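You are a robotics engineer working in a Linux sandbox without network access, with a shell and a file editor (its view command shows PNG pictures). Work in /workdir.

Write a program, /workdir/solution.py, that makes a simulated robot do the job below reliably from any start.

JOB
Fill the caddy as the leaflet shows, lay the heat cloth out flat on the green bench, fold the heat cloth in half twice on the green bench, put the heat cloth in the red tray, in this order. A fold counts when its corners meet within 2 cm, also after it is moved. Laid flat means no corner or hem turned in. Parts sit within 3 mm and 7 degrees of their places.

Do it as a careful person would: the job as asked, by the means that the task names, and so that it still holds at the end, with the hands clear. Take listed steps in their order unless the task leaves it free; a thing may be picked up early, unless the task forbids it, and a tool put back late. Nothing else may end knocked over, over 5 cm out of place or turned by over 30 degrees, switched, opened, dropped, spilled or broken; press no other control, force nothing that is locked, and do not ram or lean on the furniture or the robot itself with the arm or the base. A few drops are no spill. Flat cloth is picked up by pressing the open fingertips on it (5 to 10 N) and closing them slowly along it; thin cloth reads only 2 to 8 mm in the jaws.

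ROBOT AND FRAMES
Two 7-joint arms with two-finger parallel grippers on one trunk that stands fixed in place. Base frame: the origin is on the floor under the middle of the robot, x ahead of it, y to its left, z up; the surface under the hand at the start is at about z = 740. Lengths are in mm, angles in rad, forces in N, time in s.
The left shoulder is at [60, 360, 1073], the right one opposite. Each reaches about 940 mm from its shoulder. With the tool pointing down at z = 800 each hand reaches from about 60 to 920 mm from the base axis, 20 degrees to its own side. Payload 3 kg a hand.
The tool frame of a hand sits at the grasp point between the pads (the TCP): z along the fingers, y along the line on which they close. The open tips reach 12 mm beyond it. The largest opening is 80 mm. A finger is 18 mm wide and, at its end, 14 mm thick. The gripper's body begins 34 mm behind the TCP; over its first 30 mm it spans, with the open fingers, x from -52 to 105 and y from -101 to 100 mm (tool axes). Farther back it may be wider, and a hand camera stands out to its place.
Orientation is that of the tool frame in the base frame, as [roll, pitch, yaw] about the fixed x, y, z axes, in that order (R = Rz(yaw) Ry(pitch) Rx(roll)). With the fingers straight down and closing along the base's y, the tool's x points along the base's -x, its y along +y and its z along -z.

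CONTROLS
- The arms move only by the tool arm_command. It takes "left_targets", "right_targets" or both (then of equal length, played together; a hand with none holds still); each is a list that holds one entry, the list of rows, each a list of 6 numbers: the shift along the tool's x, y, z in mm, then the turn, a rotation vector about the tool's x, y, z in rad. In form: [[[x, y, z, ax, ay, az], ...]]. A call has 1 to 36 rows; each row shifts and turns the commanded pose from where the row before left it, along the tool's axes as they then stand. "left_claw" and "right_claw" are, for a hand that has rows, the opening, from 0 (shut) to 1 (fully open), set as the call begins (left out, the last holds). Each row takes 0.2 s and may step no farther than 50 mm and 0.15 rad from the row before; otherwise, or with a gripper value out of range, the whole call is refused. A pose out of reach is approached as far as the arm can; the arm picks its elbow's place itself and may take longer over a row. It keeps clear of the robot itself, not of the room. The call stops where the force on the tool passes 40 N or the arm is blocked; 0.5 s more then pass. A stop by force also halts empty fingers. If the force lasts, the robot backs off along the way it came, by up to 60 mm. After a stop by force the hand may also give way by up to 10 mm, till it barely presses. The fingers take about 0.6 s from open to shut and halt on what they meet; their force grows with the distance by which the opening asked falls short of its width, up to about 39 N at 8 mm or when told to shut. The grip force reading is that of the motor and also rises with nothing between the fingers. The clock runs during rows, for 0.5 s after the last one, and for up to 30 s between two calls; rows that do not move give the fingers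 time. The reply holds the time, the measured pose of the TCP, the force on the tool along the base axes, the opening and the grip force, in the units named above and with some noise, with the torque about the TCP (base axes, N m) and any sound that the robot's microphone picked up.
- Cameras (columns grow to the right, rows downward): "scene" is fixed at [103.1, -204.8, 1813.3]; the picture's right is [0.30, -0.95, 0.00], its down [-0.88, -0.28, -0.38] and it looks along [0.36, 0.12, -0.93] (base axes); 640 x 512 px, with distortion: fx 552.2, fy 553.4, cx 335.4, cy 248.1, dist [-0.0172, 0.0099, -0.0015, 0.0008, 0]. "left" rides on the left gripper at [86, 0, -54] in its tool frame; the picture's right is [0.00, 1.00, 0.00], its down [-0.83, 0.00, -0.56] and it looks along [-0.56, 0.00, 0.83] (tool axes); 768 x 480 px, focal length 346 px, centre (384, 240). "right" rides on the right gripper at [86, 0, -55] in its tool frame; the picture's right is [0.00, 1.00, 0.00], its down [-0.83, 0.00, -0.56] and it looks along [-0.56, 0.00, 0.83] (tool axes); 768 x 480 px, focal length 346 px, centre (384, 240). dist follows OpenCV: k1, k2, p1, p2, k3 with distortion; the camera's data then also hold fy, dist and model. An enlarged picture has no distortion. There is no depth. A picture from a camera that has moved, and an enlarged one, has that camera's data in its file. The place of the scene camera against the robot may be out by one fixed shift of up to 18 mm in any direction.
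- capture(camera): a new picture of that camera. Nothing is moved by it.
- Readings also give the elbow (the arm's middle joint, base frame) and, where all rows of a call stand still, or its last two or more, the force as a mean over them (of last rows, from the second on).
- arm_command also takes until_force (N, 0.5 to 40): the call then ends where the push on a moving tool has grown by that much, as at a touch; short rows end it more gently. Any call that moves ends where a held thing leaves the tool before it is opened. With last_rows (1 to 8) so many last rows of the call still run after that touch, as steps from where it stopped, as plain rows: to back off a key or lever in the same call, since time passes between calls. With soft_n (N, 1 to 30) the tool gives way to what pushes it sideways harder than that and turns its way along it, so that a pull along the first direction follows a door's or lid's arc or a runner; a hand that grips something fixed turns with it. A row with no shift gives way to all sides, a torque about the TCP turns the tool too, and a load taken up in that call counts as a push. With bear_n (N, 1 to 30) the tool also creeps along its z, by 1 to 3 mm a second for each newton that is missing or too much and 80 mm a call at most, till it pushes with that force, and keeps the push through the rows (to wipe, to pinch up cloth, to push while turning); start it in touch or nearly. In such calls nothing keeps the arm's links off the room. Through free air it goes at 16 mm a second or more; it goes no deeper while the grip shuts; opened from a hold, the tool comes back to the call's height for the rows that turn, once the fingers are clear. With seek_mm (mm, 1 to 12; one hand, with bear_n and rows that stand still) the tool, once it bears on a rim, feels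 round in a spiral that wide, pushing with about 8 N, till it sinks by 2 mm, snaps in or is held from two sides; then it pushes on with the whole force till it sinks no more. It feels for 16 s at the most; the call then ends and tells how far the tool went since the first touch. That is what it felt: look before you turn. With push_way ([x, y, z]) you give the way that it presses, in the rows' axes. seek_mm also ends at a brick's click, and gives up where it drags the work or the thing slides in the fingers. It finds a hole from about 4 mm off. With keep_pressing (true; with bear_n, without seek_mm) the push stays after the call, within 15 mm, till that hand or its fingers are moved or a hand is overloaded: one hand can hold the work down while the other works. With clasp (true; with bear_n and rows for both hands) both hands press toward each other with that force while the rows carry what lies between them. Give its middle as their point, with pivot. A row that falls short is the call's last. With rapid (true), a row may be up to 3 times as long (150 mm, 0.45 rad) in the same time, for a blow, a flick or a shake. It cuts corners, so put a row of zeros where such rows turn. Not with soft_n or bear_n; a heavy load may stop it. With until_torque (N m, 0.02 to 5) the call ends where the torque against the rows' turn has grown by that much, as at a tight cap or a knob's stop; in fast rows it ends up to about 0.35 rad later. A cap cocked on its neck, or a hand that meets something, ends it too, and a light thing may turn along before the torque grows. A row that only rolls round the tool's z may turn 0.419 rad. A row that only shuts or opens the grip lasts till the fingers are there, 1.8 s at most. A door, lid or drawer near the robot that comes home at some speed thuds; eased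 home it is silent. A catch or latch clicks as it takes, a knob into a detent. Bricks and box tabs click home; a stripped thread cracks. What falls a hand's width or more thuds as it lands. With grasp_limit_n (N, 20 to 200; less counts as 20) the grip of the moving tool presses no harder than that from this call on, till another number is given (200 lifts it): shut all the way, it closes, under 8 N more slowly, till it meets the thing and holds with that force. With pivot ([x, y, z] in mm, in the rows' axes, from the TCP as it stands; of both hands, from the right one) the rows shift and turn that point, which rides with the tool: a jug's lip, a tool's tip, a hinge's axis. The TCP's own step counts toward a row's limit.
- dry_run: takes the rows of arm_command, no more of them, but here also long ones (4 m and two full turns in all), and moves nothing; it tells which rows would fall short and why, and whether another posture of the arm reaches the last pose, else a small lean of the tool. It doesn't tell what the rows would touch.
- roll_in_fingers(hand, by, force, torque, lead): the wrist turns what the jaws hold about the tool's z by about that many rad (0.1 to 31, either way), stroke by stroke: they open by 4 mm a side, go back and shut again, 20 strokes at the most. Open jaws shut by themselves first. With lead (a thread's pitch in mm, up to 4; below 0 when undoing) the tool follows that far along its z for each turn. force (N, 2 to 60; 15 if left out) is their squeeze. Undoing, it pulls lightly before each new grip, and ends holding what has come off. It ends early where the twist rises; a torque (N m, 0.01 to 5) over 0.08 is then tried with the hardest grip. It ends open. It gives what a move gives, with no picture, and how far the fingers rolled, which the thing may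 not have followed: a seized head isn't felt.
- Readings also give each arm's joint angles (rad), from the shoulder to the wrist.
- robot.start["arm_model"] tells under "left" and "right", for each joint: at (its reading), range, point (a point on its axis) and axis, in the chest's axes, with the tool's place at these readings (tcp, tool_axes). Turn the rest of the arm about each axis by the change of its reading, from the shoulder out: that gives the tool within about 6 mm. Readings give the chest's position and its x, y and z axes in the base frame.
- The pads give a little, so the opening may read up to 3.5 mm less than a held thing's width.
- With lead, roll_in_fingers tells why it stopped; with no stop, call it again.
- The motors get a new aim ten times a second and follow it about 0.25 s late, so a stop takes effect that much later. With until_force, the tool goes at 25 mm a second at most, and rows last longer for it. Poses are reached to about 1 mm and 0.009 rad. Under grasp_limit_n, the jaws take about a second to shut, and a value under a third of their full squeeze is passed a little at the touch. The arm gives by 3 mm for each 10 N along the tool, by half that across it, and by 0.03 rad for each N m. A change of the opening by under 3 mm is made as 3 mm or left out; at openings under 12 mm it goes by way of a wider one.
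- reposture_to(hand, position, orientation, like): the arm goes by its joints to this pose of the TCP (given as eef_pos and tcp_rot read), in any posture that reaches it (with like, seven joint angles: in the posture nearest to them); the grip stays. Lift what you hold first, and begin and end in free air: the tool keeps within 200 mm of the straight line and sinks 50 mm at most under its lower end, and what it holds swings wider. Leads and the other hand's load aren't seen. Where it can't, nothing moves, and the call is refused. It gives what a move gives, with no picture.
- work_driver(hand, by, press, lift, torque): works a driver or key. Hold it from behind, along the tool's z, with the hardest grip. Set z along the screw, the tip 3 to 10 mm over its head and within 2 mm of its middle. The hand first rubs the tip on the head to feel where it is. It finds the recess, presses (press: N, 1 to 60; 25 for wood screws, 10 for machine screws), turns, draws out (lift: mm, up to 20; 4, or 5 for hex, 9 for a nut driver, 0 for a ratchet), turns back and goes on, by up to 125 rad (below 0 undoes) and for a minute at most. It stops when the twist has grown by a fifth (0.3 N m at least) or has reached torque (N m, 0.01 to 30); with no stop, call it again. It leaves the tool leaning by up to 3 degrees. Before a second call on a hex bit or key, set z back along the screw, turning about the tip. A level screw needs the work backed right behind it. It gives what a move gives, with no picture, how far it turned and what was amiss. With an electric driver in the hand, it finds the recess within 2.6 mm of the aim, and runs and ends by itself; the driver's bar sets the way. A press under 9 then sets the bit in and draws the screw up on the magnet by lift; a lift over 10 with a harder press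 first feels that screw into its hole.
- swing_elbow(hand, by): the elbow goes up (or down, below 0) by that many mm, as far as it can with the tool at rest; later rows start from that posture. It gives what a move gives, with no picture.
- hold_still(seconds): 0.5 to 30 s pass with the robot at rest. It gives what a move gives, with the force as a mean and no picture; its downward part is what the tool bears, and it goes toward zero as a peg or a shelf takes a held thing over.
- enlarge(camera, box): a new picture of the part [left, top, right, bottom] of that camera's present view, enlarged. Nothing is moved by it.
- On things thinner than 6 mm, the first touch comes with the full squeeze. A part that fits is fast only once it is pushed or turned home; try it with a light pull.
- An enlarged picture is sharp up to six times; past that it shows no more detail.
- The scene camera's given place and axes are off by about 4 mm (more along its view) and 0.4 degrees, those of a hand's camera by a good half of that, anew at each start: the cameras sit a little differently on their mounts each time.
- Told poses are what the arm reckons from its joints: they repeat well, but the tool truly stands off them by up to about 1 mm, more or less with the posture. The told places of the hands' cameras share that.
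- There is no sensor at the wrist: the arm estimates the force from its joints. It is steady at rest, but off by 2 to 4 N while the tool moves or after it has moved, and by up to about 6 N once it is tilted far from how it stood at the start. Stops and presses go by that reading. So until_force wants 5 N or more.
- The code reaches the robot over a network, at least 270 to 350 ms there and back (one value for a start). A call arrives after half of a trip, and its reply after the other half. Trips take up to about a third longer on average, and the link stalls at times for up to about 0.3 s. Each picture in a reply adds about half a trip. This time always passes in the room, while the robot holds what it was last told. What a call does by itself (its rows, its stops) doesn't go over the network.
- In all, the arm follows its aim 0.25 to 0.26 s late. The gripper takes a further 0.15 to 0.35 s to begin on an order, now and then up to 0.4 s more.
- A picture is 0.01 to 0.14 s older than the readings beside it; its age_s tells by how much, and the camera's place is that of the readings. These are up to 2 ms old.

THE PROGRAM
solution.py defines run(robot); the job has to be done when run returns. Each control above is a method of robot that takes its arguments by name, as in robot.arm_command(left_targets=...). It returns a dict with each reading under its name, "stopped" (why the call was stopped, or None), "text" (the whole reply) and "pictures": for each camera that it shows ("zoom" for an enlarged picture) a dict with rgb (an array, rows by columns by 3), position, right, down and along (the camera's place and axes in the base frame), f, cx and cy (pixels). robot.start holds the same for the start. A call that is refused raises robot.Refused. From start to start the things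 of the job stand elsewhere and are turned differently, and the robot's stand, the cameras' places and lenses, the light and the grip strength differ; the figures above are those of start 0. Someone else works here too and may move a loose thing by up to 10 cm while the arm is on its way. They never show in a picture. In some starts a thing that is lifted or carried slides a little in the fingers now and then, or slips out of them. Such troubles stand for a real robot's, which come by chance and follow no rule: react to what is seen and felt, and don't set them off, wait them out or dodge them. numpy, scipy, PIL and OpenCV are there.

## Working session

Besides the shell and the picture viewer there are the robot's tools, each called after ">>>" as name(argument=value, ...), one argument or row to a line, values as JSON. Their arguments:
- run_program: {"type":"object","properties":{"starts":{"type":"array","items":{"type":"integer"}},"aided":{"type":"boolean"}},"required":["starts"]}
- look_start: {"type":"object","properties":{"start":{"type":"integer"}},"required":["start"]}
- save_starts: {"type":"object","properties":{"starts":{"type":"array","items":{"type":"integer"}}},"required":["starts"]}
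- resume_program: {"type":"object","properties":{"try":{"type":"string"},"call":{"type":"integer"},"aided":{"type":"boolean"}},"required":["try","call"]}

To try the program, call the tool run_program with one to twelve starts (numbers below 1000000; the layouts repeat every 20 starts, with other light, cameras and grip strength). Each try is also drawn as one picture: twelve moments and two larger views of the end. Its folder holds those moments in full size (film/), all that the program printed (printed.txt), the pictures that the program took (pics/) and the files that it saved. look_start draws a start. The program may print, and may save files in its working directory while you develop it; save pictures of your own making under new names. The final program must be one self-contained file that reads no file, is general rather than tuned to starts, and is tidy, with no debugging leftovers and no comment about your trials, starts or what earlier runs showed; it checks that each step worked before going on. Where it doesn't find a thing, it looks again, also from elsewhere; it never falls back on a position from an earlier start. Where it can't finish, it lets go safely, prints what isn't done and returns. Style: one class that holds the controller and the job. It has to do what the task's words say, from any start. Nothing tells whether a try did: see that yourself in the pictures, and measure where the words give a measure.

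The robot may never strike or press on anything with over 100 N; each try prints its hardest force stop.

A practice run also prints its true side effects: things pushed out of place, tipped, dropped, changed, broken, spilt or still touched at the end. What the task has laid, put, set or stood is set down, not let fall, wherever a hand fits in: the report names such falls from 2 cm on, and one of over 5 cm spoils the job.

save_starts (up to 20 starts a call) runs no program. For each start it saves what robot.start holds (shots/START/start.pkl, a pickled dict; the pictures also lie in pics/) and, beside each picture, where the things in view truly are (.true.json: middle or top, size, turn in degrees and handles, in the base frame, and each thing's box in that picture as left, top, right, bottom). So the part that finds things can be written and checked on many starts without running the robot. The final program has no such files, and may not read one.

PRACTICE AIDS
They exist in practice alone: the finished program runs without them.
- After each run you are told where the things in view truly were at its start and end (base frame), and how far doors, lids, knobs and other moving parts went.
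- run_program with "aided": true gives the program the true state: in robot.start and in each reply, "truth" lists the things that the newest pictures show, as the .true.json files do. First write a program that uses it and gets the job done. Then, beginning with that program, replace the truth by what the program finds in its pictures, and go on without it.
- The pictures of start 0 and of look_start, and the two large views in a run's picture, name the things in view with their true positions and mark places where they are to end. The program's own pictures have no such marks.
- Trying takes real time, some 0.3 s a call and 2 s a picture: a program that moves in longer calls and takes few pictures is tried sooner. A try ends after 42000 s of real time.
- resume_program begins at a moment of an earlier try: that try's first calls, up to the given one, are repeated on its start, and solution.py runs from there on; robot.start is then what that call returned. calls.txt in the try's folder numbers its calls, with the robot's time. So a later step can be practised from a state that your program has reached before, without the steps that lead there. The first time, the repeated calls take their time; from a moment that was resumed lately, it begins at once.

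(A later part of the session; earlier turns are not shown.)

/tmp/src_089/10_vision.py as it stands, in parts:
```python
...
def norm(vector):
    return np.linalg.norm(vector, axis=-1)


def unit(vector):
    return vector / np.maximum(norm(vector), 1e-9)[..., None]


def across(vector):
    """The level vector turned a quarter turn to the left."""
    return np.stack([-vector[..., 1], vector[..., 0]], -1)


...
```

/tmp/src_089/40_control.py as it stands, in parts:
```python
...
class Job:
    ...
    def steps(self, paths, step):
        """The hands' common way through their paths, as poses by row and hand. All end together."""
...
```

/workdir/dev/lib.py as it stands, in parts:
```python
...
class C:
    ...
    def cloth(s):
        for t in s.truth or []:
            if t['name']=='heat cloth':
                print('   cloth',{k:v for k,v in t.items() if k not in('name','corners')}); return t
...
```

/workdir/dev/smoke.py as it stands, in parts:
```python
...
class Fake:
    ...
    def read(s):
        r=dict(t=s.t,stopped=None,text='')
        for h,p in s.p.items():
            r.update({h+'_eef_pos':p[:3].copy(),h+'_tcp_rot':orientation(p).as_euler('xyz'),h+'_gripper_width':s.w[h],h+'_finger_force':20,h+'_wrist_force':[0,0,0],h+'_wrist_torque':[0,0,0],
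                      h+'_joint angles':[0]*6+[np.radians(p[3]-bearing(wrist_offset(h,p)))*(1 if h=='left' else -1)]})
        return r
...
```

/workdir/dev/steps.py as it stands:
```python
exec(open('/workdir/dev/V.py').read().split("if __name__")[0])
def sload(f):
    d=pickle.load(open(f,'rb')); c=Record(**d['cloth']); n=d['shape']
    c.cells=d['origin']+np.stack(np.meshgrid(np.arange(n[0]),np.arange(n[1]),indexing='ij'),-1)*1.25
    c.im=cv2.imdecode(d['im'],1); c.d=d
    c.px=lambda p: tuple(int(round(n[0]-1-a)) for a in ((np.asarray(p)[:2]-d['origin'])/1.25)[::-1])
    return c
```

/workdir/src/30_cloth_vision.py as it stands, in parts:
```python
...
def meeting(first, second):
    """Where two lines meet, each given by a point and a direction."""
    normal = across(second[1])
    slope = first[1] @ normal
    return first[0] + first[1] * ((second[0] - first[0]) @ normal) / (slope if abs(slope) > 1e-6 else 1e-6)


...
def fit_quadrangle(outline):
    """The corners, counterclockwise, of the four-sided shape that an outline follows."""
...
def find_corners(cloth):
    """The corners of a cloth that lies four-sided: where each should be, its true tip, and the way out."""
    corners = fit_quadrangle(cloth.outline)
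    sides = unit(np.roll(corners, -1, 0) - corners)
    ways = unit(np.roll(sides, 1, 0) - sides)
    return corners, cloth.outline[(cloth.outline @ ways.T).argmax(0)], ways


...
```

```bash
cd /workdir && cat src/10_vision.py
```

```text
"""Fill the stringer caddy, spread the heat cloth, fold it twice and put it in the red tray.

Lengths are in mm and angles in degrees, in the robot's base frame, unless said otherwise.
"""
from contextlib import suppress
from itertools import combinations, islice, product
from types import SimpleNamespace as Record

import cv2
import numpy as np
from scipy.ndimage import binary_fill_holes, map_coordinates, minimum_filter1d
from scipy.optimize import least_squares
from scipy.spatial import KDTree
from scipy.spatial.transform import Rotation

BENCH = 740.0
UP = np.array([0.0, 0.0, 1.0])

# The caddy in its own frame: x along the rows, y toward the row of tubes.
CADDY_HALF = (85.0, 55.0)
CADDY_TOP = BENCH + 34
HOLE_FLOOR = BENCH + 8
TUBE_HOLES = [(-63.0, 28.0), (-21.0, 28.0), (21.0, 28.0), (63.0, 28.0)]
DOTS = [(x, 7.0) for x, _ in TUBE_HOLES]
CANDLE_HOLES = [(-60.0, -28.0), (-20.0, -28.0)]
BLOCK_HOLE = (19.0, -28.0)
GLUE_HOLE = (60.0, -28.0)
HOLE_RADII = [11.9] * 4 + [9.7, 9.7, 14.0, 14.9]
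TUBE_COLOURS = ('red', 'black', 'blue', 'green')

# Per kind of part: the band of heights that shows its colour, and the heights to grip it at.
TUBE = Record(radius=11.1, height=114.0, band=(101.5, 113.2), grips=(90, 100, 108), square=False)
PARTS = {
    **{colour: TUBE for colour in TUBE_COLOURS},
    'candle': Record(radius=9.0, height=85.0, band=(0.0, 74.8), grips=(58, 65, 72), square=False),
    'block': Record(radius=12.8, height=50.0, band=(0.3, 49.6), grips=(43, 46, 50), square=True),
    'glue': Record(radius=13.8, height=88.0, band=(0.0, 62.0), grips=(57, 61, 65), square=False),
}

# Ranges of log(red/green), log(blue/green) and log(green), each relative to the bench's own.
COLOURS = {
    'red': ((0.7, 9), (-0.17, 0.5), (-9, 9)),
    'black': ((0.02, 0.4), (0.05, 0.48), (-9, -0.15)),
    'blue': ((-0.5, 0.15), (0.48, 9), (-9, 9)),
    'green': ((-9, 0.02), (-9, -0.27), (-9, 9)),
    'candle': ((0.06, 0.36), (0.01, 0.38), (-0.6, 9)),
    'block': ((0.14, 0.45), (-0.25, 0.2), (-0.85, 9)),
    'glue': ((-9, -0.05), (0.38, 9), (-9, 9)),
    'wood': ((0.35, 0.75), (-0.42, -0.07), (-0.4, 9)),
    'paper': ((0.12, 0.38), (0.0, 0.28), (-0.45, 9)),
    'cloth': ((0.14, 0.62), (-0.35, 0.3), (-9, 9)),
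    'bench': ((-0.22, 0.1), (-0.15, 0.27), (-9, 9)),
}


# ---------------------------------------------------------------- geometry

def heading(angle):
    """Level unit vector(s) at the given angle from the x axis."""
    a = np.radians(angle)
    return np.stack([np.cos(a), np.sin(a)], -1)


def bearing(vector):
    return np.degrees(np.arctan2(vector[1], vector[0]))


def wrap(angle, period=360):
    return (angle + period / 2) % period - period / 2


def norm(vector):
    return np.linalg.norm(vector, axis=-1)


def unit(vector):
    return vector / np.maximum(norm(vector), 1e-9)[..., None]


def across(vector):
    """The level vector turned a quarter turn to the left."""
    return np.stack([-vector[..., 1], vector[..., 0]], -1)


def turned(points, angle):
    points = np.asarray(points, float)
    cos, sin = heading(angle)
    return points * cos + across(points) * sin


def placed(points, pose):
    """Points of a thing's own frame in the base frame, for its pose (x, y, angle)."""
    return turned(points, pose[2]) + np.asarray(pose[:2])


def at(points, height):
    points = np.asarray(points, float)[..., :2]
    return np.concatenate([points, np.broadcast_to(height, points.shape[:-1])[..., None]], -1)


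def ring(radius, count=32, square=False):
    """Points on a circle or on a square (radius: a half side or two), and their outward normals."""
    if not square:
        normals = heading(np.arange(count) * 360 / count)
        return normals * radius, normals
    normals = np.repeat(heading(np.arange(4) * 90), count // 4, 0)
    along = np.tile(np.linspace(-0.85, 0.85, count // 4), 4)[:, None]
    return (normals + across(normals) * along) * radius, normals


def box(pose, low, high):
    """The corners of a rectangle that is given in a pose's own frame."""
    return placed([low, (high[0], low[1]), high, (low[0], high[1])], pose)


def gap(corners, points):
    """How far points lie outside a convex polygon, by its sides; negative inside."""
    normals = unit(across(np.roll(corners, -1, 0) - corners))
    normals *= np.sign(((corners - corners.mean(0)) * normals).sum(1))[:, None]
    return (points[..., :2] @ normals.T - (corners * normals).sum(1)).max(-1)


def grid(low, high, step):
    xs, ys = np.arange(low[0], high[0], step), np.arange(low[1], high[1], step)
    return np.stack(np.meshgrid(xs, ys, indexing='ij'), -1).astype(float)


# ---------------------------------------------------------------- pictures

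def tints(rgb):
    """Per pixel: log(red/green), log(blue/green) and log(green)."""
    log = np.log(cv2.GaussianBlur(rgb, (0, 0), 0.8) + 6)
    return np.dstack([log[..., 0] - log[..., 1], log[..., 2] - log[..., 1], log[..., 1]])


def make_view(picture, tool, opening):
    """A picture with its camera, and a mask of the pixels that the hand's own fingers leave free."""
    rgb = picture['rgb'].astype(np.float32)
    axes = np.stack([picture['right'], picture['down'], picture['along']], 1).astype(float)
    view = Record(rgb=rgb, tints=tints(rgb), told=(np.array(picture['position'], float), axes),
                  focal=picture['f'], centre=np.array([picture['cx'], picture['cy']]) - 0.5,
                  free=np.ones(rgb.shape[:2], np.float32), cast=None, maps={})
    mount(view, np.zeros(6))
    section = [(-3, 15), (17, 15), (17, -7), (29, -23), (29, -40), (8, -40), (-3, -7)]
    for side in (-1, 1):
        finger = [(x, side * (opening / 2 + y), z) for x in (-13, 13) for y, z in section]
        hide(view, tool[0] + tool[1].apply(finger))
    return view


def hide(view, points):
    """Leave the part of a picture that a convex thing covers out of all measuring."""
    if ((points - view.position) @ view.axes[:, 2]).min() > 5:
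        cv2.fillConvexPoly(view.free, cv2.convexHull(project(view, points).astype(np.int32)), 0)


def mount(view, error):
    """Set the camera's place from the told one and its mounting error (shift in mm, turn in rad)."""
    position, axes = view.told
    view.position = position + axes @ error[:3]
    view.axes = axes @ Rotation.from_rotvec(error[3:]).as_matrix()


def project(view, points):
    local = (points - view.position) @ view.axes
    return view.centre + view.focal * local[..., :2] / np.maximum(local[..., 2:], 1.0)


def unproject(view, pixels, height):
    """Where the rays through the pixels meet the level plane at that height."""
    rays = at((pixels - view.centre) / view.focal, 1.0) @ view.axes.T
    reach = (height - view.position[2]) / np.minimum(rays[..., 2], -1e-3)
    return view.position[:2] + rays[..., :2] * reach[..., None]


def sample(view, image, points):
    """The image's values at points of the room; zero outside the picture."""
    pixels = project(view, points).astype(np.float32).reshape(-1, 2)
    padded = np.concatenate([pixels, np.zeros((-len(pixels) % 1024, 2), np.float32)])
    values = cv2.remap(image, padded.reshape(-1, 1024, 2), None, cv2.INTER_LINEAR)
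    return values.reshape(len(padded), -1)[:len(pixels)].reshape(points.shape[:-1] + image.shape[2:])


def colour_cast(views):
    """The tints of the bench, which fills most of the work area, where it mirrors the sky least."""
    area = at(grid((380, -250), (700, 500), 6), BENCH)
    seen = np.concatenate([sample(v, v.tints, area)[sample(v, v.free, area) > 0.99] for v in views])
    rough = np.median(seen[seen[:, 0] < np.percentile(seen[:, 0], 40)], 0)
    seen = seen[(np.abs(seen - rough) < (0.15, 0.3, 9)).all(1)]
    return np.median(seen[seen[:, 1] < np.percentile(seen[:, 1], 30)], 0)


def coloured(view, name):
    """Per pixel, from 0 to 1, how well it has the named colour."""
    if name not in view.maps:
        low, high = np.array(COLOURS[name]).T
        relative = view.tints - view.cast
        inside = np.minimum(relative - low, high - relative) / (0.06, 0.06, 0.2) + 0.5
        glare = (view.rgb[..., :2].min(-1) > 249) * (name in ('block', 'candle', 'cloth', 'paper'))
        view.maps[name] = np.clip(inside.min(-1), glare, 1).astype(np.float32)
    return view.maps[name]


def blend(views, name, points):
    """The mean match with a colour at the points over the views, and how many views see them."""
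    seen = [sample(v, v.free, points) for v in views]
    total = sum(sample(v, coloured(v, name), points) * s for v, s in zip(views, seen))
    return total / np.maximum(sum(seen), 0.5), sum(seen)


def grown(mask, radius):
    """A mask grown by a radius in cells, or shrunk where that is negative."""
    if radius < 0:
        return ~grown(~mask, -radius)
    return cv2.distanceTransform(np.uint8(~mask), cv2.DIST_L2, cv2.DIST_MASK_PRECISE) <= radius


def opened(mask, radius):
    return grown(grown(mask, -radius), radius)


def largest(mask):
    """The largest connected part of a mask."""
    count, labels, stats, _ = cv2.connectedComponentsWithStats(np.uint8(mask))
    return labels == 1 + stats[1:, cv2.CC_STAT_AREA].argmax() if count > 1 else mask


def match_pattern(cells, maps, pattern, angles):
    """The pose at which a level pattern best fits maps of the cells, and that fit from 0 to 1.

    For points of its own frame, the pattern gives one set of weights, for or against, for each map.
    """
    step = cells[1, 0, 0] - cells[0, 0, 0]
    count = int(230 / step)
    patch = grid((-count, -count), (count + 1, count + 1), 1) * step
    best = (None, -1.0)
    for angle in angles:
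        scores = 1
        for values, weights in zip(maps, pattern(turned(patch, -angle))):
            kernel = (weights / np.abs(weights).sum()).astype(np.float32)
            scores *= 0.5 + cv2.filter2D(np.float32(values - 0.5), -1, kernel, borderType=cv2.BORDER_CONSTANT)
        if scores.max() > best[1]:
            best = (np.append(cells.reshape(-1, 2)[scores.argmax()], angle), float(scores.max()))
    return best


def match_colour(views, name, heights, weights, cells, angles, bench):
    """The pose on the bench at which a level pattern of weights best fits a colour seen at all heights."""
    blends = [blend(views, name, at(cells, height)) for height in heights]
    colour = np.min([np.where(seen > 0.5, match, 0.5) for match, seen in blends], 0) * (gap(bench, cells) < -10)
    return match_pattern(cells, [colour], lambda points: [weights(points)], angles)[0]


def find_edges(view, points, normals, reach, darker=False):
    """Along each level normal, the offset of the strongest edge within reach, and its strength."""
    pixel = np.median(norm(points - view.position)) / view.focal
    step = max(pixel / 2, reach / 24)
    offsets = np.arange(-int(reach / step) - 3, int(reach / step) + 4) * step
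    line = points[:, None] + at(normals, 0.0)[:, None] * offsets[:, None]
    colours = cv2.GaussianBlur(sample(view, view.rgb, line), (0, 1), 1.5)
    change = (colours[:, 4:] - colours[:, :-4]) / (colours.mean((1, 2))[:, None, None] + 20)
    strength = norm(change) + (0 if darker else 2 * norm(change - change.mean(-1, keepdims=True)))
    if darker:
        strength *= change.sum(-1) < 0
    rows, peak = np.arange(len(points)), 1 + strength[:, 1:-1].argmax(1)
    before, top, after = (strength[rows, peak + i] for i in (-1, 0, 1))
    shift = np.clip((after - before) / (2 * (2 * top - before - after) + 1e-9), -1, 1)
    usable = (sample(view, view.free, line).min(1) > 0.99) & (top >= np.maximum(before, after))
    return offsets[peak + 2] + shift * step, top * usable


def fit_outline(views, outline, pose, reaches, darker=False):
    """Move a pose till outline(view, pose) lies on edges. Also gives the seen share that does."""
    pose = np.array(pose, float)
    for reach in reaches:
        rows, offsets, weights = [], [], []
        for view in views:
            points, normals = outline(view, pose)
            offset, strength = find_edges(view, points, normals, reach, darker)
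            lever = np.radians((across(points[:, :2] - pose[:2]) * normals).sum(1))
            rows.append(np.column_stack([normals, lever]))
            offsets.append(offset)
            weights.append(np.clip(strength / 0.15 - 0.3, 0, 1))
        rows, offsets, weights = map(np.concatenate, (rows, offsets, weights))
        change = np.zeros(3)
        for width in np.geomspace(reach, reach / 6, 6):
            robust = weights / (1 + ((offsets - rows @ change) / width) ** 2) ** 2
            change = np.linalg.solve((rows.T * robust) @ rows + 1e-3 * np.eye(3), (rows.T * robust) @ offsets)
        pose += change
    seen = sum(sample(view, view.free, outline(view, pose)[0]).sum() for view in views)
    on_edge = (weights > 0.3) & (np.abs(offsets - rows @ change) < reach / 2)
    return pose, float(on_edge.sum() / max(seen, len(on_edge) / 4))


# ---------------------------------------------------------------- the caddy and the parts

def caddy_outline(_, pose):
    """The edges of the caddy's top face, with normals that point away from the bare wood."""
    rings = [ring(np.array(CADDY_HALF), 64, square=True)]
    centres = TUBE_HOLES + CANDLE_HOLES + [BLOCK_HOLE, GLUE_HOLE] + DOTS
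    for centre, radius in zip(centres, HOLE_RADII + [4.5] * 4):
        points, normals = ring(radius, 24 if radius > 5 else 12, square=centre == BLOCK_HOLE)
        rings.append((points + centre, -normals))
    points, normals = (np.concatenate(each) for each in zip(*rings))
    return at(placed(points, pose), CADDY_TOP), turned(normals, pose[2])


def caddy_weights(points):
    outside = (np.abs(points) - CADDY_HALF).max(-1)
    weights = 1.0 * (outside < 0) - 1.0 * ((outside >= 0) & (outside < 12))
    for centre, radius in zip(TUBE_HOLES + CANDLE_HOLES + [BLOCK_HOLE, GLUE_HOLE], HOLE_RADII):
        weights[norm(points - centre) < radius] = -2
    return weights


def find_caddy(views, bench, low, high):
    """The caddy's pose within an area, and the share of its edges that is seen there."""
    rough = match_colour(views, 'wood', [CADDY_TOP], caddy_weights, grid(low, high, 3), range(0, 360, 6), bench)
    fits = [fit_outline(views, caddy_outline, rough + (0, 0, turn), (7, 5, 3, 2), True) for turn in (0, 180)]
    return max(fits, key=lambda fit: fit[1])


def calibrate(views, pose):
    """The camera's mounting error and the caddy's pose from close views of the caddy, or None."""
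    def misfit(values):
        points, normals = caddy_outline(None, values[6:9])
        points = points[:, :2] + values[9] * normals  # blur makes the bright wood look a little wider
        errors = [values[:6] / (1, 1, 2, 0.0017, 0.0017, 0.0017)]  # the mount is never far out
        for view, (pixels, good) in zip(views, edges):
            mount(view, values[:6])
            errors.append(((unproject(view, pixels, CADDY_TOP) - points) * normals).sum(1)[good])
        return np.concatenate(errors)

    values = np.r_[np.zeros(6), pose, 0]
    for reach, limit in ((4.0, 4.0), (2.0, 1.5), (2.0, 0.8)):
        edges = []
        for view in views:
            mount(view, values[:6])
            points, normals = caddy_outline(view, fit_outline([view], caddy_outline, pose, (8, 5, 3, 2), True)[0])
            offset, strength = find_edges(view, points, normals, reach, True)
            good = (strength > 0.1) & (np.abs(offset) < limit)
            edges.append((project(view, points + at(normals, 0.0) * offset[:, None]), good))
        values = least_squares(misfit, values, x_scale=[1] * 3 + [0.003] * 3 + [1] * 4).x
    sound = np.mean([good for _, good in edges]) > 0.6 and np.median(np.abs(misfit(values))) < 0.3
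    return (values[:6], values[6:9]) if sound else None


def dot_colours(views, pose):
    """The colour of the dot beside each tube hole."""
    points = at(placed(DOTS, pose), CADDY_TOP)
    red, blue, green = (blend(views, name, points)[0] for name in ('red', 'blue', 'green'))
    names = ['black'] * 4
    for name, match in (('red', red), ('blue', blue), ('green', green)):
        names[int(match.argmax())] = name
    return names


def part_outline(view, part, places, angle=0.0, foot=BENCH):
    """The outline of the coloured band of upright parts as a view sees it: points and normals."""
    places = np.asarray(places, float)[..., None, :]
    points, normals = (turned(each, angle) for each in ring(part.radius, 24, part.square))
    away = unit(places - view.position[:2])
    low, high = foot + np.array(part.band)
    heights = np.where((normals * (places + points - view.position[:2])).sum(-1) > 0, high, low)
    rims = at(places + points, heights)
    normals = np.broadcast_to(normals, rims.shape[:-1] + (2,))
    if part.square or high - low < 20:
        return rims, normals
    sides = np.concatenate([across(away)] * 4 + [-across(away)] * 4, -2)
    flanks = at(places + sides * part.radius, np.tile(np.linspace(low, high, 6)[1:5], 2))
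    return np.concatenate([rims, flanks], -2), np.concatenate([normals, sides], -2)


def part_scores(views, name, places, angle=0.0, foot=BENCH):
    """For each place, from about 0 to 1, how well the views agree that the part stands there."""
    total = count = 0
    for view in views:
        points, normals = part_outline(view, PARTS[name], places, angle, foot)
        margin = np.clip(2.5 * norm(points[0, 0] - view.position) / view.focal, 1.5, 3.5)
        inner, outer = (points + at(normals, 0.0) * offset for offset in (-margin, margin))
        seen = sample(view, view.free, outer) * sample(view, view.free, inner)
        step = norm((sample(view, view.tints, inner) - sample(view, view.tints, outer)) / (0.12, 0.12, 0.45))
        inside, outside = (sample(view, coloured(view, name), each) for each in (inner, outer))
        if name == 'glue':  # its nozzle and label are white
            inside = np.maximum(inside, 0.6 * sample(view, coloured(view, 'candle'), inner))
        total = total + inside * (1 - 0.5 * outside) * np.minimum(step, 1) * seen
        count = count + seen
    support = total / np.maximum(count, min(len(views), 2) * 0.8)
    weakest = support[..., :24].reshape(-1, 4, 6).mean(-1).min(-1)
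    return 0.6 * support.mean(-1) + 0.4 * weakest


def find_parts(views, name, places, count=1, apart=22, foot=BENCH):
    """The likeliest of the places for an upright part, as (pose, score), best first."""
    part = PARTS[name]
    for share, probes in ((0.1, 2), (0.35, 6)):
        rim = at(places[:, None] + ring(part.radius - 3.5, probes)[0], foot + part.band[1])
        places = places[blend(views, name, rim)[0].mean(-1) > share] if len(places) else places
    if not len(places):
        return []
    angles = np.arange(0, 90, 10) if part.square else [0]
    scores = np.array([part_scores(views, name, places, angle, foot) for angle in angles])
    if name in ('block', 'candle') and apart > part.radius:  # folds of the cloth can look like these
        around = at(places[:, None] + ring(part.radius + 14, 12)[0], foot + part.band[1])
        scores *= 1 - 0.7 * blend(views, 'cloth', around)[0].mean(-1)
    found = []
    for _ in range(count):
        turn, index = np.unravel_index(scores.argmax(), scores.shape)
        found.append((np.append(places[index], angles[turn]), float(scores[turn, index])))
        scores[:, norm(places - places[index]) < apart] = 0
    return found


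def fit_part(view, name, pose, foot=BENCH):
    """The exact pose of a part near a rough one, and from 0 to 1 how sure that is."""
    def outline(seen_from, trial):
        return part_outline(seen_from, PARTS[name], trial[:2], trial[2], foot)

    found = find_parts([view], name, grid(pose[:2] - 9, pose[:2] + 9.5, 1).reshape(-1, 2), 3, 4, foot)
    fits = [fit_outline([view], outline, rough, (3, 2, 1.2)) for rough in [pose] + [each for each, _ in found]]
    return max(((fit, 0.6 * share + 0.4 * part_scores([view], name, fit[None, :2], fit[2], foot)[0])
                for fit, share in fits), key=lambda fit: fit[1])


def top_shows(views, name, pose, foot):
    """From 0 to 1, how well the top of an upright part has its colour."""
    rim = placed(ring(PARTS[name].radius - 4, 8)[0], pose)
    return blend(views, name, at(rim, foot + PARTS[name].band[1]))[0].mean()


def find_lying(views, name, cells, allowed=True):
    """The pose of the middle of a part that lies on the bench, and how well it fits there."""
    part = PARTS[name]
    half = np.array([part.band[1] / 2, part.radius])
    points = at(cells, BENCH + part.radius)
    colour, seen = blend(views, name, points)
    mean = sum(sample(v, v.tints - v.cast, points) * sample(v, v.free, points)[..., None] for v in views)
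    levels = np.uint8(np.clip(128 + mean / np.maximum(seen, 0.5)[..., None] * (100, 100, 30), 0, 255))
    around = cv2.medianBlur(levels, 2 * int(45 / (cells[1, 0, 0] - cells[0, 0, 0])) + 1)
    stands_out = np.clip(norm(levels - np.float32(around)) / 10 - 0.6, 0, 1)

    def pattern(local):
        outside = (np.abs(local) - half).max(-1)
        band = (outside < -1) & (local[..., 0] > part.band[0] - half[0])
        return 1.0 * (outside < -1), -1.0 * ((outside > 2) & (outside < 9)), 1.0 * band

    def outline(_, pose):
        rim, normals = ring(half, 48, square=True)
        return at(placed(rim, pose), BENCH + part.radius), turned(normals, pose[2])

    pose, score = match_pattern(cells, [stands_out, stands_out, colour * allowed], pattern, range(0, 360, 6))
    return fit_outline(views, outline, pose, (4, 3, 2))[0], score


def top_forward(view, name, pose):
    """The pose of a lying part, turned so that it points from its foot to its cap, wick or nozzle."""
    part = PARTS[name]

    def top_likeness(trial):
        patch = grid((-24, -15), (14, 15.1), 0.5) + (part.band[1] / 2, 0)
        colours = sample(view, np.log(view.rgb + 10), at(placed(patch, trial), BENCH + part.radius))
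        if part is TUBE:  # the cap ends in a step of colour
            profile = colours[:, 14:47].mean(1)
            return norm(profile[20:38] - profile[14:32]).max()
        profile, side = colours[53:61].mean(0), 7 if name == 'candle' else 22
        return max(min(norm(profile[i] - profile[i - side]), norm(profile[i] - profile[i + side]))
                   for i in range(26, 35))

    return max((pose, pose + (0, 0, 180)), key=top_likeness)


def find_leaflet(views, bench):
    """The middle of the leaflet's front foot, with the direction in which it leans back."""
    def weights(points):
        depth, side = points[..., 0], np.abs(points[..., 1])
        foot, before = (depth > 0) & (depth < 12), (depth < 0) & (depth > -14)
        return 1.0 * (foot & (side < 205)) - (before & (side < 225)) - 2 * (foot & (side > 215))
    cells = grid((450, -450), (1000, 800), 4)
    return match_colour(views, 'paper', [BENCH + 3], weights, cells, range(-40, 41, 2), bench)


def find_tray(views, bench):
    def weights(points):
        outside = np.abs(points).max(-1) - 115
        return 1.0 * ((outside < 0) & (outside > -30)) - ((outside >= 0) & (outside < 20))
    cells = grid((200, -750), (900, 100), 3)
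    return match_colour(views, 'red', [BENCH + 2, BENCH + 30], weights, cells, range(-44, 46, 2), bench)


def find_bench(views):
    """The corners of the part of the green bench that the views show."""
    cells = grid((150, -800), (1150, 800), 5)
    green = opened(blend(views, 'bench', at(cells, BENCH))[0] > 0.6, 4)
    top = cells[green & largest(grown(green, 6))].astype(np.float32)
    return cv2.boxPoints(cv2.minAreaRect(top)).astype(float)


def heap(views, cells):
    """The cells that the cloth covers: its colour, over more room than any part takes."""
    step = cells[1, 0, 0] - cells[0, 0, 0]
    return grown(opened(blend(views, 'cloth', at(cells, BENCH + 10))[0] > 0.5, 24 / step), 12 / step)
```

```bash
cd /workdir && head -20 dev/V.py; cat > dev/tmid.py <<'E'
import sys,re; exec(open('/workdir/dev/steps.py').read())
def local_corners(cloth, lo, hi):
    q=fit_quadrangle(cloth.outline); o=cloth.outline; out=[]
    for i,c in enumerate(q):
        lines=[]
        for nb in (q[i-1],q[i-3]):
            way=unit(nb-c); al,ins=(o-c)@way,(o-c)@across(way)
            near=(al>lo)&(al<hi)&(np.abs(ins)<18)
            if near.sum()<5: lines.append((c,way)); continue
            s,f=np.polyfit(al[near],ins[near],1); lines.append((c+across(way)*f,unit(way+across(way)*s)))
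        out.append(meeting(*lines))
    return np.array(out)
est={'quad':lambda c:fit_quadrangle(c.outline),'tips':lambda c:find_corners(c)[1],'l10-50':lambda c:local_corners(c,10,50),'l15-70':lambda c:local_corners(c,15,70),'l20-100':lambda c:local_corners(c,20,100),'l6-30':lambda c:local_corners(c,6,30)}
E={k:[] for k in est}; F={k:[] for k in est}
for d in sorted(glob.glob('/workdir/runs/08[89]*')):
    for f in sorted(glob.glob(d+'/steps/*.pkl')):
        c=sload(f); p=c.d['plan']; T=c.d['truth']
        if not T or not (hasattr(p,'turn') or hasattr(p,'twist')): continue
        C=np.array(T['own_corners'])[:,:2]
        if hasattr(p,'turn'):
            M=(C+np.roll(C,-1,0))/2; W=unit(np.roll(C,-1,0)-C)
            for k,e in est.items():
                q=e(c); m=(q+np.roll(q,-1,0))/2
                E[k].append([(m[norm(m-a).argmin()]-a)@w for a,w in zip(M,W)])
            print(d[-3:],f[-6:-4],*[f'{k} {np.round(E[k][-1]).astype(int)}' for k in est])
for k in est: e=np.abs(E[k]); print(k,np.sqrt((e**2).mean()).round(2),(e>4).mean().round(3),e.max().round(1))
E
python dev/tmid.py
```

```text
import sys,glob,pickle,time,os
sys.path.insert(0,'/workdir/dev')
for _f in sorted(glob.glob('/workdir/src/[123]*.py')): exec(open(_f).read())
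np.set_printoptions(precision=2,suppress=True,linewidth=200)
def rundir(r): return sorted(glob.glob(f'/workdir/runs/{r}'))[-1] if glob.glob(f'/workdir/runs/{r}') else sorted(glob.glob(f'/workdir/runs/{r}*'))[-1]
def vload(r,n):
    d=pickle.load(open(f'{rundir(r)}/views/{n:03d}.pkl','rb')); p,A=d['told']
    v=make_view(dict(rgb=cv2.imdecode(d['png'],1),position=p,right=A[:,0],down=A[:,1],along=A[:,2],f=d['focal'],cx=d['centre'][0]+.5,cy=d['centre'][1]+.5),(d['pose'][:3],orientation(d['pose'])),d['width'])
    v.cast=d['cast']; mount(v,d['err']); v.d=d; v.n=n; return v
def nviews(r): return len(glob.glob(f'{rundir(r)}/views/*.pkl'))
def sheet(ims,cols,W,name='/workdir/v/m.png'):
    ims=[cv2.resize(np.clip(i,0,255).astype(np.uint8),(W,int(i.shape[0]*W/i.shape[1])),interpolation=cv2.INTER_AREA) for i in ims]; H=max(i.shape[0] for i in ims)
    M=np.zeros((H*((len(ims)+cols-1)//cols),W*cols,3),np.uint8)
    for k,i in enumerate(ims): M[k//cols*H:k//cols*H+i.shape[0],k%cols*W:(k%cols+1)*W]=i if i.ndim==3 else i[...,None]
    cv2.imwrite(name,M[:,:,::-1])
def dots(im,px,col=(255,255,0),r=1):
    for p in np.reshape(px,(-1,2)): cv2.circle(im,(int(round(p[0])),int(round(p[1]))),r,col,-1)
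    return im
def caption(im,t,s=0.9):
    im=np.ascontiguousarray(np.clip(im,0,255).astype(np.uint8)); cv2.putText(im,str(t),(5,int(28*s)),0,s,(255,255,0),2); return im
134 10 quad [ 4 -8  2 -5] tips [ 2 -6  0 -1] l10-50 [ 2 -7  1 -3] l15-70 [ 2 -7  2 -3] l20-100 [ 2 -8  3 -3] l6-30 [ 2 -7 -1 -3]
135 05 quad [ 4  0 -2  2] tips [ 3  1 -3 -1] l10-50 [ 3  1 -3 -1] l15-70 [ 3  2 -2 -1] l20-100 [ 4  4 -2 -1] l6-30 [ 3  1 -3 -1]
136 08 quad [ 5 -1 -5  1] tips [ 2  2 -1 -1] l10-50 [ 3  2 -1  0] l15-70 [ 3  2 -1 -1] l20-100 [ 3  2  0 -1] l6-30 [ 2  1 -1  0]
138 06 quad [ 1 -3  4  2] tips [ 0 -1  0 -1] l10-50 [ 0 -1 -1 -1] l15-70 [ 1  0  0 -2] l20-100 [ 2  1  1 -2] l6-30 [ 4 -1 -1  0]
138 13 quad [ 4 -3 -1  1] tips [ 0  0  1 -2] l10-50 [ 1  1  2 -2] l15-70 [ 1  1  3 -3] l20-100 [ 2  1  3 -2] l6-30 [ 0  1  1 -2]
140 08 quad [ 0 -5  1  3] tips [ 2 -3  0  1] l10-50 [ 2 -4 -1  1] l15-70 [ 2 -4 -3  1] l20-100 [ 2 -4 -2  1] l6-30 [ 2 -3  0  1]
141 05 quad [ 1 -7  3  8] tips [ 1 -3 -1  1] l10-50 [ 0 -3 -3  1] l15-70 [ 1 -3  0  1] l20-100 [ 2 -2  2  1] l6-30 [ 1 -3 -1  5]
141 13 quad [ 2  2 -1  0] tips [ 2  3 -2 -1] l10-50 [ 1  2 -1  0] l15-70 [ 0  3 -1  0] l20-100 [ 1  3 -1 -1] l6-30 [ 1  3 -1 -1]
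142 05 quad [ 5 -1 -4  2] tips [ 1  0 -1  0] l10-50 [ 2  1 -1  0] l15-70 [ 2  1 -4  0] l20-100 [ 2  0 -4  0] l6-30 [ 2  1 -1  0]
143 16 quad [ 4 -2  1  0] tips [-2 -3  3  0] l10-50 [ 0 -1  4  0] l15-70 [ 1 -1  4  0] l20-100 [ 1 -2  4  0] l6-30 [-2 -2  5  0]
144 09 quad [ 3  2  0 -5] tips [1 0 0 1] l10-50 [ 2 -1  0  6] l15-70 [ 3  0 -1  7] l20-100 [3 1 0 2] l6-30 [ 2 -1  0  1]
quad 3.38 0.273 7.9
tips 1.83 0.023 6.3
l10-50 2.32 0.091 7.5
l15-70 2.48 0.068 7.5
l20-100 2.38 0.023 7.6
l6-30 2.22 0.068 7.2
```

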